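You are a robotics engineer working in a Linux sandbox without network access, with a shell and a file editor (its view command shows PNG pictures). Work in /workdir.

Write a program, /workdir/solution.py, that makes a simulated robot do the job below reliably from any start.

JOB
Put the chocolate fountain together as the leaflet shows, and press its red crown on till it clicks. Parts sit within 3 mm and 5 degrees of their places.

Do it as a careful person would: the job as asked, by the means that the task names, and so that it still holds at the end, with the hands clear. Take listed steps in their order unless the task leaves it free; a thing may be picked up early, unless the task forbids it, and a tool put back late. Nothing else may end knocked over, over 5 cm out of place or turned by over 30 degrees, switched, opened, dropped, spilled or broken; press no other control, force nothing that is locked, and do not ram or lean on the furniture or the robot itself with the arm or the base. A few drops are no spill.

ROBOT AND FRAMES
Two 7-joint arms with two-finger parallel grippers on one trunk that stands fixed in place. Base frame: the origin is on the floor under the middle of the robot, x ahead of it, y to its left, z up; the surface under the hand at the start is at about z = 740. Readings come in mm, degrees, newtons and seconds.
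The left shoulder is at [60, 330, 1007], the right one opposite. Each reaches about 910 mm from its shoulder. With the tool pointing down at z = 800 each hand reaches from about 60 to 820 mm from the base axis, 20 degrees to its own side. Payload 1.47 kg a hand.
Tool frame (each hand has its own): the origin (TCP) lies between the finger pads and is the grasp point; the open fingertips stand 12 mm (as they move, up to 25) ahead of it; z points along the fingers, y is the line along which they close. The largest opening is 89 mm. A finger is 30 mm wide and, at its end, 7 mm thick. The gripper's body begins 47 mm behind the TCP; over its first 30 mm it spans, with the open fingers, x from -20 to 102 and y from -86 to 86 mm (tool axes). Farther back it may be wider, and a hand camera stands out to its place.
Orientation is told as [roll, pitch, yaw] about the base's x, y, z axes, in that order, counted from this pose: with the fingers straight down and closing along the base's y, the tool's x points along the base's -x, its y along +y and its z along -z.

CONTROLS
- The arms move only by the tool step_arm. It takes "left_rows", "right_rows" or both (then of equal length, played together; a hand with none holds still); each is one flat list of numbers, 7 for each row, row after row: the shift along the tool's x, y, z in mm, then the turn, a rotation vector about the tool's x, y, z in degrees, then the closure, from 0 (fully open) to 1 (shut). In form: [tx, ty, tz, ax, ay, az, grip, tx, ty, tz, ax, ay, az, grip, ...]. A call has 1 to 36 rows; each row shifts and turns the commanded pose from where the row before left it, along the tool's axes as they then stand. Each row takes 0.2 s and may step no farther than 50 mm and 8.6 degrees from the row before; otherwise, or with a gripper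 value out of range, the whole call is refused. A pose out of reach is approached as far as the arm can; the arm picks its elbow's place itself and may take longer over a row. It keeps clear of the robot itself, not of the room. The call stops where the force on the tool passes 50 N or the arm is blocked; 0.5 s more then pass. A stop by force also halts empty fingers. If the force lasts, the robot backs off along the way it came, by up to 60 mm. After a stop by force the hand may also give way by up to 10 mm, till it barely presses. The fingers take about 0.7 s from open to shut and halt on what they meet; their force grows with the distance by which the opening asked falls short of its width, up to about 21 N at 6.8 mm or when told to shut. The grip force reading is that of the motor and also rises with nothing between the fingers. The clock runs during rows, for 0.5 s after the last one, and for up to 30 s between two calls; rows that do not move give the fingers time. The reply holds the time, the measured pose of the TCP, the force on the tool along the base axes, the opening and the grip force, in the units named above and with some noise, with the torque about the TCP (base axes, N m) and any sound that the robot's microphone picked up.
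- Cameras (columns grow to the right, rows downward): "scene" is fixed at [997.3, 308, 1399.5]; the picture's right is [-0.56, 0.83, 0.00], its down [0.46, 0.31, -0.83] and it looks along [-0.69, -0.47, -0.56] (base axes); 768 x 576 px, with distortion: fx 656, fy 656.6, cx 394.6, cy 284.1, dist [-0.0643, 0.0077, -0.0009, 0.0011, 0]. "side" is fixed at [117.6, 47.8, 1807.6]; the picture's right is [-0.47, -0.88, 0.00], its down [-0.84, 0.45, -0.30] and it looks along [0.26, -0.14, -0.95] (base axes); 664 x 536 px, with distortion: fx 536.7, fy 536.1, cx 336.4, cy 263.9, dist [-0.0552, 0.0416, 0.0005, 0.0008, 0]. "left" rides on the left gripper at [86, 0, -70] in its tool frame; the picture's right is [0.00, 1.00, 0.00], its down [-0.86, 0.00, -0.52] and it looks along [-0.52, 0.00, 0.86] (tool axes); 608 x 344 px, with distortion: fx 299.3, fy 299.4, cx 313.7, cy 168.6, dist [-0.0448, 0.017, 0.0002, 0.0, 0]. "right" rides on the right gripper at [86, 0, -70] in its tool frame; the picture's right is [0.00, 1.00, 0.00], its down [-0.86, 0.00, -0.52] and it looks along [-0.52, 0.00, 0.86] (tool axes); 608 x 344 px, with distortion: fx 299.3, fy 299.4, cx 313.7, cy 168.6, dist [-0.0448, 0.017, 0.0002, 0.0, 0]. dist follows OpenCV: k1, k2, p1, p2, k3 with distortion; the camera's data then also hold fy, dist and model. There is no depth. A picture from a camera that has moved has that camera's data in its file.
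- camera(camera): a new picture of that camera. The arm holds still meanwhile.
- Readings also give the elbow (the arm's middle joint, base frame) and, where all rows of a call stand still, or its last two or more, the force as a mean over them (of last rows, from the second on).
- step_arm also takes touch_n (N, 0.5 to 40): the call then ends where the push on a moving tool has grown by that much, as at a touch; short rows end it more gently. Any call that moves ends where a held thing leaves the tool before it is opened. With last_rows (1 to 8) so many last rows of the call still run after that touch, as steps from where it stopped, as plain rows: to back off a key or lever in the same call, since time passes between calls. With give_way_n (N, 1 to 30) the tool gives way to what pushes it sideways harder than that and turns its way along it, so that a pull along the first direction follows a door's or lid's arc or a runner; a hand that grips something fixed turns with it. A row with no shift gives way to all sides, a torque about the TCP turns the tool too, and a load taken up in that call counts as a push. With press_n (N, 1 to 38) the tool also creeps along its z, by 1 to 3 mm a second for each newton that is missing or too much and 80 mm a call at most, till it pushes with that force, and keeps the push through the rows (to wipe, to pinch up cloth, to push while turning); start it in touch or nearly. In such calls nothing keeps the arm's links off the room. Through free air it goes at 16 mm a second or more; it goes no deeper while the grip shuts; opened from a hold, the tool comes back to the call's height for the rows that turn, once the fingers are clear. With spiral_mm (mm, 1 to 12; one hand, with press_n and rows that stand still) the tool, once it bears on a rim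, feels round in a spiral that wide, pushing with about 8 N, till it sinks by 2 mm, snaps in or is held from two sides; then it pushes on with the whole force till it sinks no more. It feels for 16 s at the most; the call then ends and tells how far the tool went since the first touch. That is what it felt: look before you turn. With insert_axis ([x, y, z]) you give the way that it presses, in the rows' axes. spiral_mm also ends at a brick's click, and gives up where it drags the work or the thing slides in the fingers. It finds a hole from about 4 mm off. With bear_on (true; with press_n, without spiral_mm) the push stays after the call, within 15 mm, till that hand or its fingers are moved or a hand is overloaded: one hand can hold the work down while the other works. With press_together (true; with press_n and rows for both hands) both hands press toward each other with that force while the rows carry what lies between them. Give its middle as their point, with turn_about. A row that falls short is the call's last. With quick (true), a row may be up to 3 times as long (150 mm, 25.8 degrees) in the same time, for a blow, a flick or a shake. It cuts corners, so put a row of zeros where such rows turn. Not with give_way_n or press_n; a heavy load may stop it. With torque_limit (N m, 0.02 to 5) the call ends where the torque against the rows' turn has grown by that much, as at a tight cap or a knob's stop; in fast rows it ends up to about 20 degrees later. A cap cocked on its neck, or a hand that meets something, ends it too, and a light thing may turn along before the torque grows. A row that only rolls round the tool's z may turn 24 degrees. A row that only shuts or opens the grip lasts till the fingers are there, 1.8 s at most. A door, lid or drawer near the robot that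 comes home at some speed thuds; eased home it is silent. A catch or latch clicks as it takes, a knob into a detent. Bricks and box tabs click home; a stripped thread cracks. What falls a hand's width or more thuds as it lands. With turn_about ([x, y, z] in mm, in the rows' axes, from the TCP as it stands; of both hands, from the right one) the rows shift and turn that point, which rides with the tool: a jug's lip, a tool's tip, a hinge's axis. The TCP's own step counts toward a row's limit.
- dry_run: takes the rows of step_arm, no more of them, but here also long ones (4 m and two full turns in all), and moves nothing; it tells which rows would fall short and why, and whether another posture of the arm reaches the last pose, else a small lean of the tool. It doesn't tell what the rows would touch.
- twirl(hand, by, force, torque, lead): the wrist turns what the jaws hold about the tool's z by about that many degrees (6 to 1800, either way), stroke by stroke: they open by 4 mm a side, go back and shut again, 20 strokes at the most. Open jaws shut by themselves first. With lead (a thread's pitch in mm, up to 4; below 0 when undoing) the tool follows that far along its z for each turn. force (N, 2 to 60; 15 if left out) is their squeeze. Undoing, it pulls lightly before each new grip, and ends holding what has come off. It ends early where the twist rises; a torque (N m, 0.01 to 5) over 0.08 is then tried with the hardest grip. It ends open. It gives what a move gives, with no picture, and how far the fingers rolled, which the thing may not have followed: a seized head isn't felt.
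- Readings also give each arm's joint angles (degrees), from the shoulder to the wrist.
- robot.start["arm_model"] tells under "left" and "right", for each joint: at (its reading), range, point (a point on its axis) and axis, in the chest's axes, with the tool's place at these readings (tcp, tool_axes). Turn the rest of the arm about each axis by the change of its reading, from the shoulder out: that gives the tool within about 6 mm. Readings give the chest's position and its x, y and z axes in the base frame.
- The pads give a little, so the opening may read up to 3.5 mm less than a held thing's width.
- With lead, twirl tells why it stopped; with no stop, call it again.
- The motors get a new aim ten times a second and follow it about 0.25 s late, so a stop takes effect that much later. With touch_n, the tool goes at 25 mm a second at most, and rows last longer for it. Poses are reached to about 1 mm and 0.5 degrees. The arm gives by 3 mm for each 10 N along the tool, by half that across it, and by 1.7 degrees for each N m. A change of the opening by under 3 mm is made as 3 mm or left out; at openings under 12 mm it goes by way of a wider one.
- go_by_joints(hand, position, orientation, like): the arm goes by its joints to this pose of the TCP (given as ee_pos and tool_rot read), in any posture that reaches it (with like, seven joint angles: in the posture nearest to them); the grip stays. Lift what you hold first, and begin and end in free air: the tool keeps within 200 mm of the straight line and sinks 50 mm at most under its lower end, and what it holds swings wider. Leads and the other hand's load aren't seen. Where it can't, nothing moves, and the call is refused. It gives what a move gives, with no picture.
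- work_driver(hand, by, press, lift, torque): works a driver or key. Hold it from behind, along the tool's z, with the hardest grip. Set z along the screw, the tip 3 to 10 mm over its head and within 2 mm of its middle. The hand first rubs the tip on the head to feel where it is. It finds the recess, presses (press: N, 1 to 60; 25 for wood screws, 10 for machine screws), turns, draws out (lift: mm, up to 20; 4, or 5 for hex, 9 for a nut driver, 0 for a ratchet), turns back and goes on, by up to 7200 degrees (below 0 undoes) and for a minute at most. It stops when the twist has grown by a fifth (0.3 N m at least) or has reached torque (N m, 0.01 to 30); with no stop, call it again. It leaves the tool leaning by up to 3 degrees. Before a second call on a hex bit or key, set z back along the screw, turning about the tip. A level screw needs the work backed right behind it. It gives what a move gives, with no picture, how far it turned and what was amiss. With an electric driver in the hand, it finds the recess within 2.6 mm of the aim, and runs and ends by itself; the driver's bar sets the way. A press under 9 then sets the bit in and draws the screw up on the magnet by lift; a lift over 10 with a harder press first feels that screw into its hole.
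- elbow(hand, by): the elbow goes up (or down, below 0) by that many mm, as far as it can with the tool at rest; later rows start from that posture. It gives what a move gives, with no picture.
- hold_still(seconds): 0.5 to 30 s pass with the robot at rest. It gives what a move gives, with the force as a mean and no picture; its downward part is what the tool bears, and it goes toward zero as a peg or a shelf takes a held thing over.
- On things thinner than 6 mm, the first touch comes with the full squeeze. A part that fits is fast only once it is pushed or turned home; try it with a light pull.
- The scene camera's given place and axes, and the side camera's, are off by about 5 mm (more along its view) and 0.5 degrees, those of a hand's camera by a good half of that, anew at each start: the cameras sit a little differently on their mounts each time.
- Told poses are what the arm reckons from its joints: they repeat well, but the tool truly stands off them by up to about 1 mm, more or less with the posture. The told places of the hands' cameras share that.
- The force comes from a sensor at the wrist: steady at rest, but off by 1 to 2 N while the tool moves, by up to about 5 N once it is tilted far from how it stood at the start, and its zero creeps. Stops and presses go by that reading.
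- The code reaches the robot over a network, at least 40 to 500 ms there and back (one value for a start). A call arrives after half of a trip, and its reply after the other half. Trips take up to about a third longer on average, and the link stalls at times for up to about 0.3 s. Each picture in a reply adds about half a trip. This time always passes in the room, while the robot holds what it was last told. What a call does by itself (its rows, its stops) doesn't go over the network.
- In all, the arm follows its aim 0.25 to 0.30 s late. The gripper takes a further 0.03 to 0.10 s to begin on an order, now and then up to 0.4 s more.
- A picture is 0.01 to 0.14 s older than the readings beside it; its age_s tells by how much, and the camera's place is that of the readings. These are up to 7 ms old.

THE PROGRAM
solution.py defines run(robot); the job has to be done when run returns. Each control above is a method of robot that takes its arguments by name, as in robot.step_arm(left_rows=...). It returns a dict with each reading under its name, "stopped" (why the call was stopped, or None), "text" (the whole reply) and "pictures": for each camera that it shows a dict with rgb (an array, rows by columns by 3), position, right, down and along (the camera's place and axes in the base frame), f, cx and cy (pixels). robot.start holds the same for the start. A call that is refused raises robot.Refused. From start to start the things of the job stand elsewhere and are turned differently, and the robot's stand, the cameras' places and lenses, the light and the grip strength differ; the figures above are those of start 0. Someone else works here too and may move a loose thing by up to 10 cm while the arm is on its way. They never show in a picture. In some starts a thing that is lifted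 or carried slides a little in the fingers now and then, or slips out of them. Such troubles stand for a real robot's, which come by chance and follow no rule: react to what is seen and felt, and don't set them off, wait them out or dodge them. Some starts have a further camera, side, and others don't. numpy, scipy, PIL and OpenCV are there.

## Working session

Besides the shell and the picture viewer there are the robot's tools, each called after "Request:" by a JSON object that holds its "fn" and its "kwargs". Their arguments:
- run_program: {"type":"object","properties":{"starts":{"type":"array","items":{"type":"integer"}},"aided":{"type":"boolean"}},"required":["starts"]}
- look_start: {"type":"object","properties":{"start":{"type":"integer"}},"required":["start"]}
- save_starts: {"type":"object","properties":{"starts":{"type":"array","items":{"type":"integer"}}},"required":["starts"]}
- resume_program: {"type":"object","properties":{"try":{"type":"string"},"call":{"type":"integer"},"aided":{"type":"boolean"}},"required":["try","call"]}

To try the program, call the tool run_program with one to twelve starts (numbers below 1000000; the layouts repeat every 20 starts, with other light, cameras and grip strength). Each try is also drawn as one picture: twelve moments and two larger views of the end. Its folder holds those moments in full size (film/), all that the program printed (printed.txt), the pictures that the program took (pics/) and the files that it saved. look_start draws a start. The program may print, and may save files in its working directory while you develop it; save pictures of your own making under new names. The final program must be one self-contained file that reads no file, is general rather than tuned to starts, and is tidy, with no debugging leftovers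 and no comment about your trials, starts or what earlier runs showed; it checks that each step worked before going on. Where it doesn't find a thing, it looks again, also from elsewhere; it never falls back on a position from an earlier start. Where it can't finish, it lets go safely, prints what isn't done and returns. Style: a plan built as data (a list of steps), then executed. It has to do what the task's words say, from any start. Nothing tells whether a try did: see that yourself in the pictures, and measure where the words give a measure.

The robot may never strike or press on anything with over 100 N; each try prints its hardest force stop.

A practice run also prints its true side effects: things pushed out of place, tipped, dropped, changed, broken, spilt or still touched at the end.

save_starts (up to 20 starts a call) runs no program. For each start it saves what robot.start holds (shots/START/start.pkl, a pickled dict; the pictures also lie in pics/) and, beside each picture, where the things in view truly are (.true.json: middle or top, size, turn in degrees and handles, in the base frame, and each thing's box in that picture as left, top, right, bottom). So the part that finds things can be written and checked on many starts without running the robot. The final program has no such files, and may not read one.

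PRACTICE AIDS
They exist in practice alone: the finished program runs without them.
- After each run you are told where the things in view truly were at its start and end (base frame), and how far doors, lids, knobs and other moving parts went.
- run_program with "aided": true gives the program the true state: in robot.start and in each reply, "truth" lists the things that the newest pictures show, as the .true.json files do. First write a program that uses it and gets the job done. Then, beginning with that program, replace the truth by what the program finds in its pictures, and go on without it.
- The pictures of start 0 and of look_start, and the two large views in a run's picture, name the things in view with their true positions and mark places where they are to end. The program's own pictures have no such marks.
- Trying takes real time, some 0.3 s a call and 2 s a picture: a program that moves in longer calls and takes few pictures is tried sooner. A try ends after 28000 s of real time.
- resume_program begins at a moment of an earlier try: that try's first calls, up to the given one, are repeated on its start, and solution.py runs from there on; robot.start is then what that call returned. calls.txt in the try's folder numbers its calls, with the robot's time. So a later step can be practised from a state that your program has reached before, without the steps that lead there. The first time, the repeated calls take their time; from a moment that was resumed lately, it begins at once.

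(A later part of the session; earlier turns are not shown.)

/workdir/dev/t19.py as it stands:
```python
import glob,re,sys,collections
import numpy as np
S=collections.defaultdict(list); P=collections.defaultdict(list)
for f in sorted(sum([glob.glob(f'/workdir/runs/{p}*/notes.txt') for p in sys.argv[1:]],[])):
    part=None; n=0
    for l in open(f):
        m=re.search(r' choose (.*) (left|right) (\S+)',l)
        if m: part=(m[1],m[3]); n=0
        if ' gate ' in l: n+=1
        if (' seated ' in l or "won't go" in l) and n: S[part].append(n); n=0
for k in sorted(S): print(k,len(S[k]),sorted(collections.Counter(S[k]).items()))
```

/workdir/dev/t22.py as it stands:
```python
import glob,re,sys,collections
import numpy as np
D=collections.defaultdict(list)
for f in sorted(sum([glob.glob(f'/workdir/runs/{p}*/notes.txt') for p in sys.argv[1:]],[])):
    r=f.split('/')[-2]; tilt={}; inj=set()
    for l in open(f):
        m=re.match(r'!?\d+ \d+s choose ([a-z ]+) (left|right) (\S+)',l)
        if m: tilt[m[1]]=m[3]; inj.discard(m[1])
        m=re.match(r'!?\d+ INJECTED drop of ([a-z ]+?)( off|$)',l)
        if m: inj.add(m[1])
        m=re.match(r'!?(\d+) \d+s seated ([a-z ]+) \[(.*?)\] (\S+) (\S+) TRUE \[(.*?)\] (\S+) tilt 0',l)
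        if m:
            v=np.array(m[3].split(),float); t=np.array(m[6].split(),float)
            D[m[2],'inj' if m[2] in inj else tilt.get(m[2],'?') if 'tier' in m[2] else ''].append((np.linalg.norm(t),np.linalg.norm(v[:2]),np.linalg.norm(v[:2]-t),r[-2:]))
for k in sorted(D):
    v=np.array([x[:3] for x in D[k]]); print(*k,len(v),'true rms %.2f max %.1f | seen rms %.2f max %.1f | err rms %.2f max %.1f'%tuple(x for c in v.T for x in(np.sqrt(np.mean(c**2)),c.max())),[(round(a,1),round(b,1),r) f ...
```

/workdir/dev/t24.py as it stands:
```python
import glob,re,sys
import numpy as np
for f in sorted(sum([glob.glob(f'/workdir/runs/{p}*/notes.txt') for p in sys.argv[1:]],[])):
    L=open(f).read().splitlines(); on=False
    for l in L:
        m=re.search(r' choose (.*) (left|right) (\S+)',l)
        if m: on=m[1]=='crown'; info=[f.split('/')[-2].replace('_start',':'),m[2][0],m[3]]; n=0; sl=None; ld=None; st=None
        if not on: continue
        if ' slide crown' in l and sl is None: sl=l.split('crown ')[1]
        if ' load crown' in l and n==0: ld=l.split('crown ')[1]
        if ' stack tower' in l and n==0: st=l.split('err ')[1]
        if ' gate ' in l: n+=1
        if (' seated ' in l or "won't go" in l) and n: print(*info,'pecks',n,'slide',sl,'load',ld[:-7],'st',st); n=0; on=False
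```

```bash
cd /workdir; cat src/j_work.py
```

```text
# ---------------------------------------------------------------------------------------------------- assembling

HOVER = 100.0
LIFT = 70.0
ABOVE = 22.0
NEAR_AXIS = 60.0
PECKS = ring(0.3 * np.sqrt(np.arange(15)), 0, 2.4 * np.arange(15))
PRESSES = (12, 18, 26, 34)
CENTRED = 2.0
TOLERANCE = 3.0
LEAN_TOLERANCE = 5.0
ATTEMPTS = 8
DETOUR = 1000.0


class Assembler(Sight):
    """Carries out the steps of the plan. hand, grasp: those of the step under way."""

    def __init__(self, robot):
        super().__init__(robot)
        self.hand, self.grasp, self.placings, self.pressed = HANDS[0], Grasp(FULL_OPENING, 0, 0), [], set()

    def note(self, *words):
        pass

    def on_axis(self, height):
        return np.array([*self.stack[0].pose.p[:2], TABLE_Z + height])

    def off_axis(self, point):
        return length((point - self.on_axis(0))[:2])

    def above(self, step, height):
        """The point at that height on the axis of the part that takes the step's part."""
        return np.array([*self.bodies[step.onto].pose.p[:2], TABLE_Z + height])

    @property
    def summit(self):
        """The height of the fountain so far."""
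        return max(body.top[2] for body in self.stack) - TABLE_Z

    @property
    def held(self):
        """The pose of the part in the fingers."""
        return self.tool(self.hand) @ self.load[self.hand].pose

    @property
    def height(self):
        return self.held.p[2] - TABLE_Z

    @staticmethod
    def tools_for(held, points, axis=UP):
        """The tool's poses, for each point one for each bearing, in which the held part has its bottom there."""
        points = np.atleast_2d(points)
        bearings = BEARINGS + np.degrees(np.arctan2(axis[1], axis[0]))
        R = aligning(UP, axis) @ about_vertical(np.tile(bearings, len(points)))
        return Pose(np.repeat(points, len(BEARINGS), 0), R) @ held.inverse()

    def nearest_tool(self, held, point, axis=UP):
        """Of those poses, the one that takes the least turn from the present one."""
        R = self.orders[self.hand].R
        R = aligning(R @ held.axis, axis) @ R
        return Pose(point - R @ held.p, R)

    def picking(self, hand, step, grasp, avoid=None):
        pose = self.bodies[step.part].pose
        grips = self.tools_for(grasp.held, pose.p, pose.axis)
        track = [grips.shifted(-HOVER * grips.axis), grips, grips.shifted(LIFT * UP)]
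        near = [step.part, "peg"] + [body.name for body in self.stack if self.off_axis(pose.p) < 15 and not grasp.short]
        return self.room.postures(hand, track, hand_balls(grasp.opening), [near, near], avoid=avoid), track[0]

    def placing(self, hand, step, grasp, held, avoid=None):
        heights = (self.summit + ABOVE, step.seat + grasp.short)
        track = [self.tools_for(held, self.on_axis(height)) for height in heights]
        touching = [[step.part], [step.part] + [body.name for body in self.stack if not grasp.aside]]
        return self.room.postures(hand, track, hand_balls(grasp.opening), touching, avoid=avoid), track[0]

    def choose(self, step):
        """The hand and grasp that suit both ends of the way best, and the arm's postures there.

        A grasp that only gets at the part is the last resort: with it, the part is put where there is more room.
        """
        best, across = (np.inf,), self.bodies[step.part].pose.p[1] - self.stack[0].pose.p[1]
        for grasp in step.grasps:
            for hand, arm in self.room.arms.items():
                cost = grasp.cost + max(-arm.side * across, 0) / 8
                if cost < best[0] and (picks := self.picking(hand, step, grasp, [])[0]):
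                    ends = picks[:1] + self.placing(hand, step, grasp, grasp.held, [])[0][:1]
                    cost += sum(way[0] for way in ends) + DETOUR * (len(ends) == 1)
                    if cost < best[0]:
                        best = cost, hand, grasp, np.vstack([way[2] for way in ends])
        if len(best) == 1:
            self.lost.add(step.part)
            raise Setback(f"no hand can get at the {step.part}")
        return best[1:]

    def stand_by(self, avoid):
        """Puts the idle hand where it sees the fountain and is out of the other's way."""
        room, hand, point = self.room, other_hand(self.hand), self.on_axis(140)
        sight = (self.tool(hand) @ CAMERA).inward(point)
        clear = room.gaps(hand, room.joints[hand][None], self.tool_balls(hand), avoid=avoid)[0]
        if clear.min() < 10 or length(sight[:2]) > 0.25 * sight[2] or not 300 < sight[2] < 520:
            self.look_at(hand, point, 380, -room.arms[hand].side * 80, 30, np.vstack([avoid, room.joints[self.hand]]))

    def pick(self, step):
        hand, body = self.hand, self.bodies[step.part]
        self.grip(hand, self.grasp.opening)
        self.travel(hand, *self.picking(hand, step, self.grasp))
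        for back, stride, touch_n in ((25, 20, 8), (0, 4, 5), (0, 2, 5)):
            view = self.look(hand)
            if not self.confirm([view], self.together(step.part)):
                self.lost.add(step.part)
            self.check_table(view)
            if self.lost:
                raise Setback(f"the {min(self.lost)} isn't where it was")
            goal = self.nearest_tool(self.grasp.held, body.pose.p, body.pose.axis)
            if self.move(hand, goal.shifted(-back * goal.axis), stride, touch_n=touch_n):
                self.lost.add(step.part)
                raise Setback(f"the hand met something on its way to the {step.part}")
        self.note("at grip", goal.p - self.tool(hand).p)
        self.grip(hand, 0)
        self.note("closed", self.opening(hand), self.force(hand))
        if abs(self.opening(hand) - self.grasp.width) > 3.5:
            self.lost.add(step.part)
            raise Setback(f"the fingers didn't get the {step.part}")
        pose, self.clicks = self.tool(hand).inverse() @ self.bodies.pop(step.part).pose, 0
        self.load[hand] = Body(step.part, Pose(pose.p * [1, 0, 1], pose.R))
        self.rise()
        self.see_load(step, [self.look(hand)])

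    def rise(self):
        """Lifts the hand clear of the table's things, and what it holds off the fountain."""
        tool, height, load = self.tool(self.hand), LIFT, self.load[self.hand]
        if self.off_axis(tool.p) < NEAR_AXIS:
            top = max(body.top[2] for body in self.bodies.values() if self.off_axis(body.pose.p) < NEAR_AXIS)
            height = max(top + ABOVE - (self.held.p[2] if load else tool.p[2] - 35), 30 if load else LIFT)
        for _ in range(2):
            if not self.move(self.hand, tool.shifted(height * UP), 8):
                break

    @property
    def holds(self):
        return self.load[self.hand] is not None and abs(self.opening(self.hand) - self.grasp.width) < 5

    def check_held(self, step):
        if not self.holds:
            raise Setback(f"the {step.part} has left the fingers")

    def look_around(self):
        """Pictures from the working hand and, from two sides, of the fountain."""
        return [self.look(camera) for camera in (self.hand, other_hand(self.hand), "scene")]

    def find_stack(self, views):
        """Corrects where the stack stands by a fine search, which the double edges of rims can't mislead."""
        shifts = grid(span(7, 0.7), span(7, 0.7), [0])
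        for part in self.stack:
            part.pose = Pose(self.on_axis(part.pose.p[2] - TABLE_Z), part.pose.R)
        scores = self.score(views, self.stack, shifts) - 0.002 * length(shifts)
        self.note("find stack", scores.max(), shifts[scores.argmax()])
        if scores.max() < LIKELY:
            self.lost.add("base")
            raise Setback("the fountain isn't where it was")
        for part in self.stack:
            part.pose = part.pose.shifted(shifts[scores.argmax()])

    def fit_with_stack(self, views, body, its_freedom, free_views):
        """Measures a part and the stack together, so that the cameras' own errors cancel."""
        freedoms = [its_freedom, freedom(self.stack, [2, 2, 0, 0, 0, 0])]
        freedoms += [freedom(self.stack[k:], [0.4, 0.4, 0, 0, 0, 0]) for k in range(1, len(self.stack))]
        fit(list(product(views, [body, *self.stack])), freedoms, self.others([body]), free_views,
            reaches=(3, 2, 2, 1.5, 1.5, 1.5))

    def see_load(self, step, views):
        """Measures how the part sits in the fingers and, given more views than the hand's own, the stack."""
        self.check_held(step)
        load, tool = self.load[self.hand], views[0].tool
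        pads = tool.shifted(10 * tool.axis)
        level, down = grid(span(8, 1.0), span(14, 1.0)).T
        slides = np.outer(level, np.cross(tool.R[:, 1], self.held.axis)) - np.outer(down, self.held.axis)
        pivots = grid([0], span(step.sway, 3.0), [0])
        poses = [pads @ Pose(ORIGIN.p, R) @ pads.inverse() @ tool @ load.pose for R in turn(pivots)]
        costs = 0.01 * np.abs(level) + 0.005 * (np.abs(down) + length(pivots)[:, None])
        body = self.best_match(views, load.name, poses, slides, costs)
        in_fingers = [body], pads, [2, 0.15, 2, 0.3, step.sway / 5, 0.3]
        fit([(views[0], body)], [in_fingers], self.others([body]))
        self.note("slide", load.name, body.pose.p - self.held.p)
        load.pose = tool.inverse() @ body.pose
        if views[1:]:
            self.find_stack(views)
            self.fit_with_stack(views, body, in_fingers, views[1:])
            load.pose = tool.inverse() @ body.pose
            self.note("stack", step.onto, self.bodies[step.onto].pose.p, [view.offset for view in views[1:]])
        self.note("load", load.name, self.score(views, [body])[0], body.pose.lean)

    def bring(self, point, stride=1.5, touch_n=4):
        """Moves the held part's bottom to the point, upright; tells whether it got there without a touch."""
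        return not self.move(self.hand, self.nearest_tool(self.load[self.hand].pose, point), stride, touch_n=touch_n)

    def push(self, force):
        down = self.tool(self.hand).R.T @ -UP
        self.play(self.hand, np.zeros((8, 6)), press_n=force, insert_axis=down.tolist())
        self.note_order(self.hand, None)

    def wrench(self):
        """The force on the held part, and the torque about its bottom in N mm."""
        force, torque = self.force(self.hand), np.array(self.state[f"{self.hand}_torque"])
        return np.array([force, 1000 * torque - np.cross(self.held.p - self.tool(self.hand).p, force)])

    def feel(self, step, free):
        """Rests the caught part on what it has met; what is felt then tells which way it has to go."""
        self.push(3)
        force, torque = (self.wrench() - free) * [1, 1, 0]
        self.note("feel", force, np.cross(UP, torque), self.height)
        if length(force) > 1.5:
            return unit(force)
        return unit(np.cross(UP, torque)) * (-1 if step.nests else 1) * (length(torque) > 25)

    def lower(self, step, depth):
        """Lets the part down to the depth. Where it catches, it is tried again a little to the side that is felt.

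        Once well on its bearer, a part that keeps sticking in the hand slides home better by itself.
        """
        gate, aside = step.fit, np.zeros(3)
        self.bring(self.above(step, self.summit + 10), 3)
        self.play(self.hand, np.zeros((3, 6)))
        free = self.wrench()
        if gate < self.summit - 20:
            if not self.bring(self.above(step, gate + 10)):
                gate = self.height
            self.see_load(step, self.look_around())
        for count, peck in enumerate(PECKS, 1):
            self.bring(self.above(step, gate + 3) + aside + peck, 3)
            self.note("gate", self.held.p - self.above(step, gate), aside + peck)
            if self.bring(self.above(step, gate - 4) + aside + peck, 0.5, 2) and self.height < gate - 1.5:
                self.bring(self.above(step, depth - 2) + aside + peck)
            self.check_held(step)
            if self.height > depth + 2.5 and abs(self.height - gate) > 2.5:
                self.see_load(step, self.look_around())
            self.note("lower", self.held.p - self.above(step, depth), self.force(self.hand))
            if self.height < depth + 2.5 or count > 3 and self.height < step.fit - 5:
                return
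            aside, gate = aside + 0.6 * self.feel(step, free), self.height
            self.move(self.hand, self.tool(self.hand).shifted(3 * UP))
            if count % 5 == 0:
                self.move(self.hand, self.tool(self.hand).shifted(12 * UP), 3, touch_n=4)
                self.see_load(step, self.look_around())
                aside = np.zeros(3)
        raise Setback(f"the {step.part} won't go down")

    def release(self, step):
        pose = self.held
        self.grip(self.hand, self.grasp.opening)
        self.load[self.hand], self.bodies[step.part] = None, Body(step.part, pose)
        self.rise()

    def see_seat(self, step, views):
        """Measures where on the fountain the part has come to rest; returns how well the views show it there."""
        body = self.bodies[step.part]
        self.stack[:] = [part for part in self.stack if part is not body]
        self.find_stack(views)
        seated = Pose(self.on_axis(step.seat), aligning(body.pose.axis, UP) @ body.pose.R)
        heights = np.outer(np.arange(-3, self.summit - step.seat + 3), UP)
        body.pose = self.best_match(views, step.part, [seated], heights, 0.001 * heights[:, 2]).pose
        self.fit_with_stack(views, body, freedom([body], [2, 2, 3, 2, 2, 0]), views)
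        self.note("seated", step.part, body.pose.p - self.on_axis(step.seat), body.pose.lean, self.score(views, [body])[0])
        return self.score(views, [body])[0]

    def inspect(self, step):
        """Checks that the part is on its seat; in doubt, from more sides."""
        views = self.look_around()
        if self.see_seat(step, views) > FOUND and self.accept(step):
            return
        with self.room.keeping_above(TALLEST):
            views += self.looks(self.hand, self.on_axis(step.seat), 300, 30)
        if self.see_seat(step, views) < LIKELY:
            self.lost.add(step.part)
            raise Setback(f"the {step.part} isn't on the fountain")
        if not self.accept(step):
            raise Setback(f"the {step.part} doesn't sit right")

    def accept(self, step):
        """Counts the part to the stack if it is on its seat, and tells whether it is.

        The parts' plays add up; so one that sits far from the base's axis is worth a second placing.
        """
        body = self.bodies[step.part]
        miss = length(body.pose.p - self.above(step, step.seat + step.proud))
        again = step.action == "place" and self.off_axis(body.pose.p) > CENTRED and self.placings.count(step) < 2
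        if miss < TOLERANCE and body.pose.lean < LEAN_TOLERANCE and not again:
            body.pose = Pose(self.on_axis(step.seat), aligning(body.pose.axis, UP) @ body.pose.R)
            self.stack.append(body)
        return body in self.stack

    def carry_low(self, step):
        """Takes the held part low over the table to a free spot beside the fountain, and from there up and over it."""
        hand, radius = self.hand, SHAPES[step.part].radius
        spots = self.on_axis(LIFT + 10) + ring(self.stack[0].shape.radius + radius + 30, 0, np.radians(BEARINGS))
        costs = length(spots - self.held.p) / 4 + 60 * (spots[:, 0] < 270)
        for body in self.bodies.values():
            if body not in self.stack and body.name != "leaflet":
                costs += 30 * ramp(length((spots - body.middle)[:, :2]) - body.shape.radius - radius, 10, -20)
        over, home = (np.tile(self.on_axis(height), (len(spots), 1))
                      for height in (self.summit + ABOVE, step.seat + self.grasp.short))
        beside = spots * [1, 1, 0] + over * UP
        stages = [spots, (spots + beside) / 2, *np.linspace(beside, over, 5), home]
        track = [self.tools_for(self.load[hand].pose, points) for points in stages]
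        balls = np.vstack([hand_balls(self.grasp.opening), self.tool_balls(hand)])
        ways = self.room.postures(hand, track, balls, [[part.name for part in self.stack]],
                                  np.repeat(costs, len(BEARINGS)), margin=12)
        self.note("carry", ways[0][0] if ways else None, self.off_axis(self.held.p))
        which = self.travel(hand, ways, track[0])
        if self.move(hand, track[2][which]) or self.move(hand, track[-2][which]):
            raise Setback(f"the {step.part} didn't get over the fountain")

    def carry(self, step):
        """Brings the held part over the fountain, by the low way where there is one."""
        ways, goals = self.placing(self.hand, step, self.grasp, self.load[self.hand].pose)
        if not ways:
            raise Setback(f"the {step.part} has to be gripped afresh")
        if self.height < self.summit:
            with suppress(NoWay):
                return self.carry_low(step)
        self.travel(self.hand, ways, goals)

    def place(self, step):
        if not self.holds:
            if self.accept(step):
                return
            self.hand, self.grasp, postures = self.choose(step)
            self.note("choose", step.part, self.hand, self.grasp.tilt)
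            self.stand_by(postures)
            self.pick(step)
        elif ways := self.placing(self.hand, step, self.grasp, self.load[self.hand].pose, [])[0]:
            self.stand_by(ways[0][2])
        self.carry(step)
        self.see_load(step, self.look_around())
        self.lower(step, step.seat + step.proud + self.grasp.short)
        if self.off_axis(self.held.p) > 1:
            self.bring(self.on_axis(self.height + 0.5), 1, 3)
        self.release(step)
        self.placings.append(step)
        self.inspect(step)

    def press(self, step):
        """Presses on the part's rim with the fingertips, harder each time, till it clicks."""
        grasp = next(grasp for grasp in step.grasps if grasp.tilt == self.grasp.tilt)
        hand, held = self.hand, grasp.held
        self.grip(hand, grasp.width)
        which = self.travel(hand, *self.placing(hand, step, grasp, held))
        self.find_stack(self.look_around())
        self.move(hand, self.tools_for(held, self.on_axis(step.seat + 10))[which], 6, touch_n=4)
        self.move(hand, self.tools_for(held, self.on_axis(step.seat - 2))[which], 2, touch_n=3)
        for force in PRESSES:
            if not self.clicks:
                self.push(force)
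            self.note("press", force, (self.tool(hand) @ held).p - self.on_axis(step.seat), self.force(hand), self.clicks)
        self.rise()
        self.inspect(step)
        if not self.clicks:
            raise Setback(f"the {step.part} didn't click")
        self.pressed.add(step.part)

    def set_down(self, step):
        """Puts the held part on the table where there is room: upright if the grasp allows it, or as it is held."""
        hand, load, held = self.hand, self.load[self.hand], self.held
        spots = grid(np.arange(320, 640, 40), self.room.middle + span(320, 40), [TABLE_Z])
        space = np.min([length((spots - body.middle)[:, :2]) - body.shape.radius for body in self.bodies.values()], 0)
        costs = length(spots - held.p) / 5 - np.minimum(space, 130)
        spots = np.repeat(spots[np.argsort(costs)[:3]], len(BEARINGS), 0)
        for R in (aligning(held.axis, UP) @ held.R, held.R):
            tools = load.shape.resting(spots, about_vertical(np.tile(BEARINGS, 3)) @ R) @ load.pose.inverse()
            track = [tools.shifted(LIFT * UP), tools]
            if ways := self.room.postures(hand, track, hand_balls(self.grasp.opening)):
                break
        goal = tools[self.travel(hand, ways, track[0])]
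        self.see_load(step, [self.look(hand)])
        self.move(hand, goal.shifted(15 * UP), 6, touch_n=6)
        self.move(hand, goal.shifted(-10 * UP), 1, touch_n=2)
        self.release(step)

    def recover(self, step):
        """Gets the hand clear after a setback. A part that it still holds is put down, to be gripped afresh."""
        self.play(self.hand, np.zeros((3, 6)))
        if self.holds:
            self.rise()
            if not self.lost:
                self.set_down(step)
        elif self.load[self.hand]:
            self.note("slipped", step.part, self.held.p)
            self.release(step)
            if self.off_axis(self.bodies[step.part].pose.p) < NEAR_AXIS:
                self.inspect(step)
            else:
                self.lost.add(step.part)
        else:
            self.grip(self.hand, self.grasp.opening)
            self.rise()

    def is_done(self, step):
        return self.bodies.get(step.part) in self.stack and (step.action == "place" or step.part in self.pressed)

    def pending(self, plan):
        return [step for step in plan if not self.is_done(step)]

    def carry_out(self, plan):
        """Works at the first step that isn't done, till none is left."""
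        actions, attempts = {"place": self.place, "press": self.press}, dict.fromkeys(plan, 0)
        while self.pending(plan):
            step = self.pending(plan)[0]
            attempts[step] += 1
            if attempts[step] > ATTEMPTS:
                raise Setback(f"{ATTEMPTS} attempts to {step.action} the {step.part} have failed")
            try:
                self.find_lost(self.hand, step.part)
                actions[step.action](step)
            except Setback as setback:
                print(f"Trying again: {setback}.")
                with suppress(Setback):
                    self.recover(step)

    def withdraw(self, plan):
        """Puts down what the hand may still hold, and takes it away from the fountain."""
        hand = self.hand
        with suppress(Setback, self.robot.Refused):
            if self.load[hand]:
                self.set_down(self.pending(plan)[0])
            if self.stack:
                self.look_at(hand, self.on_axis(140), 380, self.room.arms[hand].side * -80, 30)
```

```bash
cd /workdir; cat src/d_parts.py src/g_plan.py src/h_motion.py
```

```text
class Board:
    """The leaflet on its stand, which leans back from a front edge on the table; used like a Shape."""

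    colour, radius, height, reach = "grey", 232.0, 265.0, 267.0
    foot, rise, across = np.array([-96.5, 0, 0]), np.array([152.5, 0, 265]), np.array([0, 210.0, 0])
    normal = unit(np.cross(rise, across))

    def spots(self, shares):
        return self.foot + np.outer(shares[:, 0], self.rise) + np.outer(shares[:, 1], self.across)

    def edges(self, eye, spacing):
        ends, sides = grid([0, 1], np.linspace(-1, 1, 40)), grid(np.linspace(0, 1, 30), [-1, 1])
        points = self.spots(np.vstack([ends, sides]))
        tangents = unit(np.repeat([self.across, self.rise], [len(ends), len(sides)], 0))
        return points, tangents, points + unit(eye - points)

    def skin(self, eye, up):
        points = self.spots(grid(np.linspace(0.03, 0.97, 9), np.linspace(-0.97, 0.97, 12)))
        return points + unit(eye - points)

    def hides(self, points, eye):
        sight = eye - points
        t = (self.foot - points) @ self.normal / (sight @ self.normal + 1e-9)
        met = points + t[:, None] * sight
        return (t > 0) & (t < 1) & (np.abs(met[:, 1]) < self.across[1]) & (met[:, 2] > 0) & (met[:, 2] < self.height)

    def distance(self, points):
        corner = self.across - self.foot
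        return np.maximum((points - self.foot) @ self.normal, box_distance(points, -corner, corner + self.height * UP))


C = "crease"
SHAPES = {
    "leaflet": Board(),
    "base": Shape("red", [[(0, 0), (75.6, 0, C), (76, 13.4), (73.7, 13.5, C), (69.6, 38.8), (61.6, 61.5, C),
                           (8.4, 62, C), (8.2, 82.3), (7, 84, C), (2.8, 84), (2.8, 97), (2, 98.5), (0, 98.5)]],
                  [(88, 0, 42), (69, 42, 63), (8.4, 63, 85), (3, 85, 99)]),
    "basin": Shape("grey", [[(10.5, 0), (58, 0), (69.6, 7.5), (78.5, 16.7), (81.6, 27.4), (83, 35.6, C), (78.8, 37, C),
                             (78.2, 26.5), (73, 14), (57, 3.7), (12.4, 3.7, C), (12.3, 18), (10.3, 21, C), (9.1, 21, C),
                             (9.1, 1.3)]],
                   [(66, 0, 4), (13, 4, 21), (77, 4, 14, 57), (84, 14, 37, 72)]),
    "auger": Shape("any", [[(3.5, 0), (11.8, 0, C), (11.8, 4.4), (7.5, 16), (4.8, 16), (4.8, 136.5, C), (2.9, 136.5),
                            (2.9, 152), (1.5, 154), (0, 154), (0, 14), (3.5, 14)]],
                   [(12, 0, 139), (3, 139, 154)], helix=(11.7, 12, 133, 17.5), leans=(55, 125)),
    "tower": Shape("grey", [[(14, 0), (25.7, 0, C), (25.6, 61.7, C), (22.7, 61.5, C), (22.6, 94, C), (19.8, 94, C),
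                             (19.6, 126.2, C), (16.9, 126.2, C), (16.6, 160, C), (13.1, 160, C), (13.1, 1)]],
                   [(26, 0, 62), (23, 62, 94), (20, 94, 127), (17, 127, 160)], mirror=110, leans=(65, 115)),
    "large tier": Shape("grey", [[(60, 0, C), (57.3, 6.6), (47.3, 16), (28, 22, C), (28, 34, C), (23.5, 34, C),
                                  (23.5, 20.2, C), (43, 14), (53, 6), (56, 0)]],
                        [(60, 0, 12), (48, 12, 21), (28, 21, 34)]),
    "middle tier": Shape("grey", [[(50, 0, C), (46.1, 7.2), (40.5, 13.3), (25, 18.7, C), (25, 31, C),
                                   (20.5, 31, C), (20.6, 17.1, C), (35, 12), (43, 6), (46, 0)]],
                         [(50, 0, 11), (42, 11, 18), (25, 18, 31)]),
    "small tier": Shape("grey", [[(40, 0, C), (34.2, 11.1, C), (22, 16.1, C), (22, 28, C), (17.4, 28, C),
                                  (17.6, 14.1, C), (31, 8), (36, 0)]],
                        [(40, 0, 12), (22, 12, 28)]),
    "crown": Shape("red", [[(18, 0), (19.6, 0, C), (19.8, 9.9, C), (27.8, 12.7, C), (27.8, 29.9, C), (25.7, 30, C),
                            (25.1, 16, C), (13.1, 16, C), (13.1, 12), (17.2, 12), (17.2, 1)]],
                   [(20, 0, 10, 16), (28, 10, 16, 12), (28, 16, 30, 24)], leans=(0, 180)),
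    "guide": Shape("grey", [[(20, 0, C), (24, 0, C), (24.1, 3, C), (19.8, 3, C)],
                            [(4, 0), (7.5, 0), (7.5, 30.3), (5.9, 32.6, C), (0, 32.6), (0, 20), (4, 20)]],
                   [(24, 0, 4), (8, 4, 33)], leans=(0, 180)),
    "peg": Shape("any", [[(0, 0), (31.8, 0, C), (31.8, 9, C), (0, 9)]], [(32, 0, 10), (3, 10, 24)]),
}


class Body:
    """A thing and where it is; the pose's origin is the middle of its bottom."""

    def __init__(self, name, pose):
        self.name, self.shape, self.pose = name, SHAPES[name], pose

    @property
    def middle(self):
        return self.pose.p + self.pose.axis * self.shape.height / 2

    @property
    def stands(self):
        return self.pose.lean < 3 and self.pose.p[2] < TABLE_Z + 3

    @property
    def top(self):
        return self.pose.p + self.pose.axis * self.shape.height




# -------------------------------------------------------------------------------------------------------- plan

@dataclass(frozen=True)
class Grasp:
    """A way to hold a part.

    width: between the fingers. floor: the height of the fingertips over the part's bottom.
    tilt: of the tool from the part's axis; below zero, the camera is uppermost. cost: against other grasps.
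    short: how far above its seat the part has to be let go, for the hand to stay off the tower.
    """
    width: float
    floor: float
    tilt: float
    cost: float = 0.0
    short: float = 0.0

    @property
    def aside(self):
        return abs(self.tilt) > 45

    @property
    def held(self):
        """The part's pose in the tool's frame."""
        sine, cosine = np.sin(np.radians(self.tilt)), np.cos(np.radians(self.tilt))
        up, ahead = np.array([-sine, 0, -cosine]), np.array([-cosine, 0, sine])
        side = -1 if self.tilt < 0 else 1
        corner = np.array([side * PAD_HALF_WIDTH, 0, fingertip(self.width)])
        inset = 2 * PAD_HALF_WIDTH * max(cosine, 0) - 8 if self.aside else PAD_HALF_WIDTH * (1 - self.tilt / 45) ** 2
        return Pose(corner + side * inset * ahead - self.floor * up, np.array([ahead, np.cross(up, ahead), up]).T)

    @property
    def opening(self):
        return min(self.width + 26, FULL_OPENING)


def from_above(width, floor):
    return tuple(Grasp(width, floor, tilt, cost) for tilt, cost in ((0, 0), (15, 25), (30, 50), (45, 90)))


def from_aside(*places):
    """Grasps for a part that has fallen over, at places (width, floor) along it, the best place first."""
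    return tuple(Grasp(width, floor, tilt, 300 + 60 * rank + abs(tilt + 75))
                 for rank, (width, floor) in enumerate(places) for tilt in (-75, -60, -90, -105, 75))


@dataclass(frozen=True)
class Step:
    """One step of the job.

    fit, seat: the heights of the part's bottom over the table where its fit gets tight, and when it is home.
    proud: how far above its seat it rests unpressed. sway: how far it is looked for turned in the fingers.
    nests: whether it goes into its bearer, and not over it.
    """
    action: str
    part: str
    onto: str
    fit: float
    seat: float
    grasps: tuple
    proud: float = 0.0
    sway: float = 15.0
    nests: bool = False


PLAN = [
    Step("place", "basin", "base", fit=84, seat=62, grasps=from_above(25, 7)[:3]),
    Step("place", "auger", "base", fit=99, seat=84,
         grasps=from_above(23.5, 114) + from_aside(*product([23.5], (72, 98, 45, 20, 115, -5)))),
    Step("place", "tower", "basin", fit=84, seat=66,
         grasps=from_above(33.4, 130) + from_aside((39.3, 97), (45.3, 65), (33.4, 130), (51.3, 30), (51.3, 0))),
    Step("place", "large tier", "tower", fit=140, seat=108,
         grasps=(Grasp(53.6, 23, 45), Grasp(53.6, 23, 0, 200, short=42), Grasp(53.6, 23, 20, 220, short=40))),
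    Step("place", "middle tier", "tower", fit=175, seat=143,
         grasps=from_above(48, 20)[2:] + (Grasp(48, 20, 0, 150, short=8), Grasp(48, 20, 15, 175, short=7))),
    Step("place", "small tier", "tower", fit=212, seat=178, grasps=from_above(43.5, 17)),
    Step("place", "crown", "tower", fit=226.5, seat=214, grasps=from_above(55.5, 14), proud=1.5),
    Step("press", "crown", "tower", fit=226.5, seat=214, grasps=from_above(46, 30)),
    Step("place", "guide", "crown", fit=244.5, seat=230, grasps=from_above(15.6, 18) + from_aside((15.6, 18)),
         sway=0, nests=True),
]


# ------------------------------------------------------------------------------------------------------ motion

BEARINGS = np.arange(0.0, 360.0, 15.0)


class Setback(Exception):
    """Something that didn't work, and can be tried afresh."""


class NoWay(Setback):
    """An arm can't get where it should."""


class Motion:
    """The robot's readings, moves and pictures. orders: the tools' commanded poses, from which the rows count."""

    def __init__(self, robot):
        self.robot, self.state, self.room = robot, dict(robot.start), Room(robot.start)
        self.closure = {hand: float(np.clip(1 - self.opening(hand) / FULL_OPENING, 0, 1)) for hand in HANDS}
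        self.mounts = dict.fromkeys([*HANDS, "scene", "side"], ORIGIN)
        self.orders = {hand: self.tool(hand) for hand in HANDS}
        self.load = dict.fromkeys(HANDS)
        self.clicks = 0

    def call(self, control, **arguments):
        """Runs a control; returns why it was stopped, if it was."""
        reply = getattr(self.robot, control)(**arguments)
        self.state.update(reply)
        self.room.joints = {hand: np.array(self.state[f"{hand}_joint angles"]) for hand in HANDS}
        self.clicks += bool(re.search(r"heard:.*(snap|click)", reply["text"]))
        return reply["stopped"]

    def note_order(self, hand, pose):
        """Blends the pose that was asked for, None after a stop, with the measured one, which moves in small steps."""
        tool = self.tool(hand)
        trusted = pose and length(pose.p - tool.p) < 1.6
        self.orders[hand] = pose.shifted(0.35 * (tool.p - pose.p)) if trusted else tool

    def tool(self, hand):
        R = Rotation.from_euler("xyz", self.state[f"{hand}_tool_rot"], degrees=True).as_matrix()
        return Pose(np.array(self.state[f"{hand}_ee_pos"], float), R @ TOOL_DOWN)

    def opening(self, hand):
        return self.state[f"{hand}_gripper_width"]

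    def force(self, hand):
        return np.array(self.state[f"{hand}_contact_force"], float)

    def view(self, camera):
        """The newest picture of a camera."""
        picture, arms = self.state["pictures"][camera], [self.room.arm_balls(hand) for hand in HANDS if hand != camera]
        if camera in HANDS:
            return View(camera, picture, arms, self.mounts, self.tool(camera).p, self.opening(camera))
        return View(camera, picture, arms, self.mounts)

    def look(self, camera):
        self.call("camera", camera=camera)
        return self.view(camera)

    def play(self, hand, rows, **options):
        flat = [float(number) for row in rows for number in (*row, self.closure[hand])]
        return self.call("step_arm", **{f"{hand}_rows": flat}, **options)

    def grip(self, hand, opening):
        self.closure[hand] = float(np.clip(1 - opening / FULL_OPENING, 0, 1))
        self.play(hand, np.zeros((2, 6)))

    def move(self, hand, goal, stride=20.0, **options):
        """Moves the tool on a straight line; returns why it was stopped, if it was."""
        way, stopped = self.orders[hand].inverse() @ goal, None
        twist = turn_vector(way.R)
        count = int(max(length(way.p) / stride, length(twist) / 5)) + 1
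        shifts = way.p @ turn(np.outer(np.arange(count), twist / count)) / count
        for rows in np.array_split(np.hstack([shifts, np.tile(twist / count, (count, 1))]), (count + 35) // 36):
            stopped = stopped or self.play(hand, rows, **options)
        self.note_order(hand, None if stopped else goal)
        return stopped

    def tool_balls(self, hand):
        balls, load = hand_balls(self.opening(hand)), self.load[hand]
        if load is None:
            return balls
        carried = load.shape.balls()
        return np.vstack([balls, np.column_stack([load.pose.outward(carried[:, :3]), carried[:, 3]])])

    def travel(self, hand, choices, goals):
        """Goes by the joints to one of the goals, in the best posture that can be reached; returns which goal."""
        arm, load = self.room.arms[hand], self.load[hand]
        for _, which, postures in choices[:3] + choices[3:60:8]:
            way = self.room.route(hand, postures[0], self.tool_balls(hand), load and load.pose.axis)
            if way is None:
                continue
            stops = []
            for start, end in zip([self.room.joints[hand]] + way, way):
                carried = length(arm.tool(end).p - arm.tool(start).p) if load else 0
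                count = max(np.abs(end - start).max() / 60, carried / 50)
                stops += list(np.linspace(start, end, int(count) + 2)[1:])
            try:
                for joints in stops:
                    pose = goals[which] if joints is stops[-1] else arm.tool(joints)
                    angles = Rotation.from_matrix(pose.R @ TOOL_DOWN).as_euler("xyz", degrees=True)
                    stopped = self.call("go_by_joints", hand=hand, position=pose.p.tolist(),
                                        orientation=angles.tolist(), like=joints.tolist())
                    self.note_order(hand, None if stopped else pose)
                    if stopped:
                        raise Setback(f"the {hand} arm was {stopped}")
            except self.robot.Refused:
                continue
            return which
        raise NoWay(f"the {hand} arm finds no free way")

    def look_at(self, hand, point, distance, bearing=None, tilt=0.0, avoid=None):
        """Takes a picture of a point from about that distance, bearing and tilt of the tool."""
        bearings, tilts, distances = grid(BEARINGS, [0, 15, 30, 45], [distance, 1.2 * distance]).T
        R = about_vertical(bearings) @ turn(np.outer(tilts, [0, -1, 0])) @ TOOL_DOWN
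        goals = Pose(point - R @ CAMERA.p - distances[:, None] * (R @ CAMERA.axis), R)
        costs = np.abs(tilts - tilt) + 100 * (distances / distance - 1)
        if bearing is not None:
            costs += np.abs((bearings - bearing + 180) % 360 - 180)
        self.travel(hand, self.room.postures(hand, [goals], self.tool_balls(hand), (), costs, 20, avoid), goals)
        return self.look(hand)
```

```bash
cd /workdir; ls runs/048_start6; ls runs/048_start6/pics | head -80 | tr '\n' ' '; cat dev/dbg.py; grep -n "met something" -B6 runs/048_start6/printed.txt | cut -c1-300 | head -60
```

```text
calls.txt
film
film.png
log.pkl
notes.txt
pics
printed.txt
snaps.pkl
solution.py
000_left.json 000_left.png 000_right.json 000_right.png 000_scene.json 000_scene.png 000_side.json 000_side.png 003_left.json 003_left.png 007_left.json 007_left.png 015_left.json 015_left.png 022_right.json 022_right.png 029_right.json 029_right.png 032_right.json 032_right.png 039_left.json 039_left.png 045_left.json 045_left.png 047_left.json 047_left.png 052_right.json 052_right.png 059_right.json 059_right.png 061_right.json 061_right.png 062_scene.json 062_scene.png 066_left.json 066_left.png 069_left.json 069_left.png 071_left.json 071_left.png 076_left.json 076_left.png 081_left.json 081_left.png 082_right.json 082_right.png 083_scene.json 083_scene.png 093_left.json 093_left.png 094_right.json 094_right.png 095_scene.json 095_scene.png 098_left.json 098_left.png 101_left.json 101_left.png 103_left.json 103_left.png 107_left.json 107_left.png 121_left.json 121_left.png 125_left.json 125_left.png 129_left.json 129_left.png 132_left.json 132_left.png 137_left.json 137_left.png 143_left.json 143_left.png 145_right.json 145_right.png 148_left.json 148_left.png 151_left.json 151_left.png 
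# ---- development wrapper
import pickle, traceback
np.set_printoptions(precision=1, suppress=True, linewidth=200)
NAMES={'fountain base':'base','fountain basin':'basin','fountain auger':'auger','fountain tower':'tower','large fountain tier':'large tier','middle fountain tier':'middle tier','small fountain tier':'small tier','auger guide':'guide','fountain crown':'crown','drying peg':'peg','fountain leaflet':'leaflet'}
PP=lambda p:(p.p,p.R)
class Debug(Assembler):
    def __init__(self, robot, snap=None):
        self.n=0; self.log=[]; self.truth={}; self.marks=[]; self.snaps={}; self.lines=[]
        if snap: robot.start.update({k:v for k,v in snap['state'].items() if k not in robot.start})
        super().__init__(robot); self.keep(robot.start)
        self.log.append((None,{k:v for k,v in robot.start.items() if k not in('pictures','text')}))
        for c in robot.start.get('pictures') or []: self.log.append((c,self.small(c,robot.start)))
        if snap:
            self.n=snap['n']; self.bodies.update({n:Body(n,Pose(*p)) for n,p in snap['bodies'].items()}); self.stack[:]=[self.bodies[n] for n in snap['stack']]
            self.mounts.update({h:Pose(*p) for h,p in snap['mounts'].items()}); self.room.wall=snap['wall']; self.closure=snap['closure']; self.lost=set(snap['lost']); self.hand=snap['hand']; self.grasp=snap['grasp'] and Grasp(*snap['grasp']); self.pressed=set(snap.get('pressed',()))
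            self.load={h:b and Body(b[0],Pose(*b[1])) for h,b in snap['load'].items()}; self.clicks=snap['clicks']
    def small(self,c,st):
        d={k:v for k,v in st.items() if k not in('pictures','text','arm_model')}; p=dict(st['pictures'][c]); p['rgb']=cv2.imencode('.png',p['rgb'])[1]; d['pictures']={c:p}; d['n']=self.n; return d
    def keep(self,st):
        for t in st.get('truth') or []:
            n=NAMES.get(t['name'],t['name']); o=self.truth.get(n); self.truth[n]=t
            held=[b.name for b in self.load.values() if b]
            if o and n not in held and t['foot_top_z'][0]<790 and not o.get('held') and (length(np.subtract(o['centre'],t['centre']))>4 or abs(o['tilt']-t['tilt'])>4): self.say(f"!{self.n} MOVED {n} {o['centre']} -> {t['centre']} tilt {t['tilt']}")
            t['held']=n in held
    def say(self,s):
        self.lines.append(s)
        if s[0]=='!' or VERBOSE: print(s)
    def call(self,control,**a):
        r=super().call(control,**a); self.n+=1
        if control=='camera': self.keep(self.state); self.log.append((a['camera'],self.small(a['camera'],self.state)))
        if r and 'as much as was asked' not in r and 'it sank' not in r: self.say(f'!{self.n} {control} STOP {r[:110]}')
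        h=re.search(r'heard:.*',self.state['text'])
        if h: self.say(('' if 'snap' in h.group(0) else '!')+f'{self.n} {h.group(0)[:80]}')
        return r
    def note(self,*w):
        def f(x):
            if isinstance(x,(float,np.floating)): return f'{x:.2f}' if abs(x)<10 else f'{x:.1f}'
            if isinstance(x,np.ndarray): return '['+' '.join(f'{v:.2f}' if abs(v)<1 else f'{v:.1f}' for v in x.ravel())+']'
            if isinstance(x,(list,tuple)): return '('+' '.join(map(f,x))+')'
            return str(x)
        s=' '.join(map(f,w))
        t=self.truth.get(w[1]) if len(w)>1 and isinstance(w[1],str) else None
        if t and w[0] in('survey','confirm','again','stack','check'): s+=' err '+f(w[2][:2]-t['centre'][:2])
        if t and w[0]=='fallen': s+=' err '+f(w[2]-t['centre'])+f" tilt {t['tilt']}"
        if t and w[0] in('seated',): s+=f" TRUE {f(np.subtract(t['centre'],self.truth['base']['centre'])[:2])} {t['foot_top_z'][0]-740} tilt {t['tilt']}"
        if t and w[0]=='load':
            for h,b in self.load.items():
                if b and b.name==w[1]: s+=' err '+f(Body(b.name,self.tool(h)@b.pose).middle-t['centre'])+f" tilt {t['tilt']}"
        self.say(f"{self.n} {self.state['clock']:.0f}s {s}")
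        self.marks.append((len(self.log),w[0],{n:PP(b.pose) for n,b in self.bodies.items()},{h:b and (b.name,PP(b.pose)) for h,b in self.load.items()},{h:PP(p) for h,p in self.mounts.items()}))
        self.snap()
    def snap(self):
        self.snaps[self.n]=dict(n=self.n,bodies={n:PP(b.pose) for n,b in self.bodies.items()},stack=[b.name for b in self.stack],mounts={h:PP(p) for h,p in self.mounts.items()},wall=self.room.wall,closure=dict(self.closure),lost=set(self.lost),hand=self.hand,grasp=self.grasp and tuple(vars(self.grasp).values()),pressed=set(self.pressed),clicks=self.clicks,
            load={h:b and (b.name,PP(b.pose)) for h,b in self.load.items()},state={k:v for k,v in self.state.items() if k not in('pictures','text','truth')})
    def recover(self,step):
        self.lines.append(f'!{self.n} RECOVER {sys.exc_info()[1]}'); super().recover(step)
    def save(self):
        pickle.dump((self.log,self.marks),open('log.pkl','wb')); pickle.dump(self.snaps,open('snaps.pkl','wb')); open('notes.txt','w').write('\n'.join(self.lines)+'\n')
import sys
VERBOSE=False
_bring=Assembler.bring
def bring(self,point,*a,**k):
    d=point-self.held.p; r=_bring(self,point,*a,**k); self.lines.append(f"{self.n} bring {self.load[self.hand].name} by {np.round(d,1)} miss {np.round(self.held.p-point,2)} lean {self.held.lean:.2f} {'' if r else 'STOP'}"); return r
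Debug.bring=bring
1-!91 go_by_joints STOP stopped (left hand): the held thing left the tool; the commanded pose is now the measured one
2-!91 heard: thud
3-Trying again: the left arm was stopped (left hand): the held thing left the tool; the commanded pose is now the measured one.
4:Trying again: the hand met something on its way to the auger.
5:Trying again: the hand met something on its way to the auger.
6:Trying again: the hand met something on its way to the auger.
7:Trying again: the hand met something on its way to the auger.
8:Trying again: the hand met something on its way to the auger.
9:Trying again: the hand met something on its way to the auger.
```

```bash
cd /workdir; python dev/t19.py 048 2>&1 | tail -30; python dev/t22.py 048 2>&1 | tail -30; python dev/t24.py 048 2>&1 | tail -30
```

```text
('auger', '-75') 1 [(1, 1)]
('auger', '0') 3 [(1, 3)]
('auger', '15') 3 [(1, 3)]
('basin', '0') 6 [(1, 5), (3, 1)]
('basin', '15') 1 [(2, 1)]
('crown', '0') 5 [(1, 4), (6, 1)]
('crown', '15') 2 [(1, 2)]
('guide', '0') 5 [(1, 5)]
('guide', '15') 2 [(1, 2)]
('large tier', '45') 8 [(1, 4), (2, 1), (4, 1), (6, 1), (15, 1)]
('middle tier', '30') 7 [(1, 2), (2, 2), (3, 1), (6, 1), (10, 1)]
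('small tier', '0') 5 [(1, 3), (2, 1), (3, 1)]
('small tier', '15') 2 [(1, 2)]
('tower', '0') 4 [(1, 4)]
('tower', '15') 1 [(1, 1)]
('tower', '30') 2 [(1, 1), (4, 1)]
auger  7 true rms 0.76 max 1.0 | seen rms 0.65 max 1.0 | err rms 0.71 max 1.3 [((1.0), (1.0), 't6'), ((1.0), (0.6), 't5'), ((1.0), (0.5), '18')]
basin  7 true rms 1.00 max 1.4 | seen rms 0.97 max 1.6 | err rms 1.03 max 1.7 [((1.4), (0.9), 't6'), ((1.0), (1.6), '10'), ((1.0), (0.9), '11')]
crown  14 true rms 1.07 max 1.4 | seen rms 0.53 max 1.1 | err rms 1.13 max 1.9 [((1.4), (0.6), 't8'), ((1.4), (0.5), '11'), ((1.4), (0.3), 't6')]
guide  7 true rms 0.93 max 1.4 | seen rms 0.65 max 1.0 | err rms 0.87 max 1.4 [((1.4), (0.8), '18'), ((1.4), (0.4), 't6'), ((1.4), (0.2), '11')]
large tier 45 7 true rms 1.46 max 2.2 | seen rms 0.88 max 1.6 | err rms 0.83 max 1.4 [((2.2), (1.6), '10'), ((1.4), (0.9), 't5'), ((1.4), (0.9), 't6')]
middle tier 30 7 true rms 1.46 max 2.0 | seen rms 0.89 max 1.5 | err rms 1.13 max 1.9 [((2.0), (1.5), 't6'), ((2.0), (0.9), '11'), ((1.4), (0.7), 't5')]
small tier 0 5 true rms 1.00 max 1.4 | seen rms 0.53 max 0.9 | err rms 0.78 max 1.1 [((1.4), (0.5), 't6'), ((1.0), (0.9), '18'), ((1.0), (0.6), '10')]
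small tier 15 2 true rms 1.00 max 1.0 | seen rms 0.44 max 0.5 | err rms 1.17 max 1.2 [((1.0), (0.5), '11'), ((1.0), (0.4), 't8')]
tower  7 true rms 0.93 max 1.4 | seen rms 0.60 max 1.0 | err rms 0.66 max 1.0 [((1.4), (0.5), '11'), ((1.0), (1.0), 't6'), ((1.0), (0.6), '18')]
048:10 r 0 pecks 6 slide [0.26 0.85 0.40] load 0.52 1.08 err [-0.32 3.3 -0.02] st [-0.93 3.7]
048:11 r 15 pecks 1 slide [0.28 0.24 0.11] load 0.56 0.18 err [-1.1 0.47 0.16] st [-1.1 0.86]
048:18 r 0 pecks 1 slide [-0.21 0.03 0.78] load 0.49 0.48 err [-0.24 -0.36 0.97] st [-0.46 0.10]
048:19 r 0 pecks 1 slide [-0.35 -0.31 0.67] load 0.55 0.32 err [-0.94 -0.34 0.88] st [-1.6 0.25]
048:5 r 0 pecks 1 slide [-0.16 0.17 -0.09] load 0.51 0.53 err [-0.50 -0.37 -0.12] st [-0.76 -0.38]
048:6 r 0 pecks 1 slide [0.04 0.12 0.84] load 0.59 0.69 err [-0.42 0.47 0.94] st [0.17 0.24]
048:8 r 15 pecks 1 slide [-0.98 -0.44 1.2] load 0.56 0.95 err [-0.28 0.73 0.89] st [0.38 1.2]
```

```bash
cd /workdir; python dev/t19.py 045 046 2>&1 | tail -30; python dev/t22.py 045 046 2>&1 | cut -c1-100 | tail -30; cat dev/t19.py; diff src_v5/d_parts.py src/d_parts.py
```

```text
('auger', '0') 11 [(1, 11)]
('auger', '15') 3 [(1, 3)]
('basin', '0') 14 [(1, 12), (2, 2)]
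('crown', '0') 11 [(1, 7), (2, 2), (3, 2)]
('crown', '15') 4 [(2, 3), (15, 1)]
('guide', '0') 10 [(1, 10)]
('guide', '15') 3 [(1, 3)]
('guide', '30') 1 [(1, 1)]
('large tier', '45') 14 [(1, 9), (2, 3), (3, 2)]
('middle tier', '30') 14 [(1, 10), (2, 2), (3, 1), (4, 1)]
('small tier', '0') 11 [(1, 8), (2, 1), (3, 2)]
('small tier', '15') 3 [(1, 3)]
('tower', '0') 6 [(1, 5), (2, 1)]
('tower', '15') 5 [(1, 3), (5, 1), (6, 1)]
('tower', '30') 3 [(1, 2), (2, 1)]
auger  17 true rms 0.77 max 1.0 | seen rms 0.58 max 0.8 | err rms 0.69 max 1.1 [((1.0), (0.8), 't4')
basin  17 true rms 0.77 max 1.0 | seen rms 0.80 max 1.3 | err rms 1.03 max 2.1 [((1.0), (1.3), 't2')
crown  30 true rms 0.93 max 2.0 | seen rms 0.74 max 1.5 | err rms 0.86 max 1.5 [((2.0), (1.4), '15')
guide  18 true rms 0.91 max 1.4 | seen rms 0.74 max 1.4 | err rms 0.91 max 1.4 [((1.4), (1.0), '16')
large tier 45 17 true rms 0.84 max 2.0 | seen rms 0.72 max 1.2 | err rms 0.71 max 1.2 [((2.0), (1.0)
middle tier 30 17 true rms 1.28 max 2.2 | seen rms 0.94 max 1.9 | err rms 0.73 max 1.1 [((2.2), (1.4
small tier 0 13 true rms 0.92 max 1.0 | seen rms 0.61 max 1.3 | err rms 0.72 max 1.3 [((1.0), (1.3),
small tier 15 4 true rms 0.71 max 1.0 | seen rms 0.59 max 0.9 | err rms 0.73 max 1.2 [((1.0), (0.9),
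tower  17 true rms 0.87 max 1.4 | seen rms 0.75 max 1.3 | err rms 0.67 max 1.4 [((1.4), (1.3), '12')
import glob,re,sys,collections
import numpy as np
S=collections.defaultdict(list); P=collections.defaultdict(list)
for f in sorted(sum([glob.glob(f'/workdir/runs/{p}*/notes.txt') for p in sys.argv[1:]],[])):
    part=None; n=0
    for l in open(f):
        m=re.search(r' choose (.*) (left|right) (\S+)',l)
        if m: part=(m[1],m[3]); n=0
        if ' gate ' in l: n+=1
        if (' seated ' in l or "won't go" in l) and n: S[part].append(n); n=0
for k in sorted(S): print(k,len(S[k]),sorted(collections.Counter(S[k]).items()))
49,50c49,50
<     "large tier": Shape("grey", [[(59.7, 0, C), (56.8, 6.6), (46.9, 16), (27.8, 22, C), (27.9, 34, C), (23.3, 34, C),
<                                   (23.4, 20.2, C), (43, 14), (53, 6), (56, 0)]],
---
>     "large tier": Shape("grey", [[(60, 0, C), (57.3, 6.6), (47.3, 16), (28, 22, C), (28, 34, C), (23.5, 34, C),
>                                   (23.5, 20.2, C), (43, 14), (53, 6), (56, 0)]],
52,53c52,53
<     "middle tier": Shape("grey", [[(49.7, 0, C), (45.7, 7.2), (40.2, 13.3), (24.7, 18.7, C), (24.8, 31, C),
<                                    (20.3, 31, C), (20.5, 17.1, C), (35, 12), (43, 6), (46, 0)]],
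---
>     "middle tier": Shape("grey", [[(50, 0, C), (46.1, 7.2), (40.5, 13.3), (25, 18.7, C), (25, 31, C),
>                                    (20.5, 31, C), (20.6, 17.1, C), (35, 12), (43, 6), (46, 0)]],
55,56c55,56
<     "small tier": Shape("grey", [[(39.8, 0, C), (34, 11.1, C), (21.9, 16.1, C), (21.9, 28, C), (17.3, 28, C),
<                                   (17.5, 14.1, C), (31, 8), (36, 0)]],
---
>     "small tier": Shape("grey", [[(40, 0, C), (34.2, 11.1, C), (22, 16.1, C), (22, 28, C), (17.4, 28, C),
>                                   (17.6, 14.1, C), (31, 8), (36, 0)]],
58,59c58,59
<     "crown": Shape("red", [[(18, 0), (19.6, 0, C), (19.8, 9.9, C), (27.4, 12.7, C), (27.4, 29.7, C), (25.4, 30, C),
<                             (24.9, 16, C), (13.1, 16, C), (13.1, 12), (17.2, 12), (17.2, 1)]],
---
>     "crown": Shape("red", [[(18, 0), (19.6, 0, C), (19.8, 9.9, C), (27.8, 12.7, C), (27.8, 29.9, C), (25.7, 30, C),
>                             (25.1, 16, C), (13.1, 16, C), (13.1, 12), (17.2, 12), (17.2, 1)]],
```

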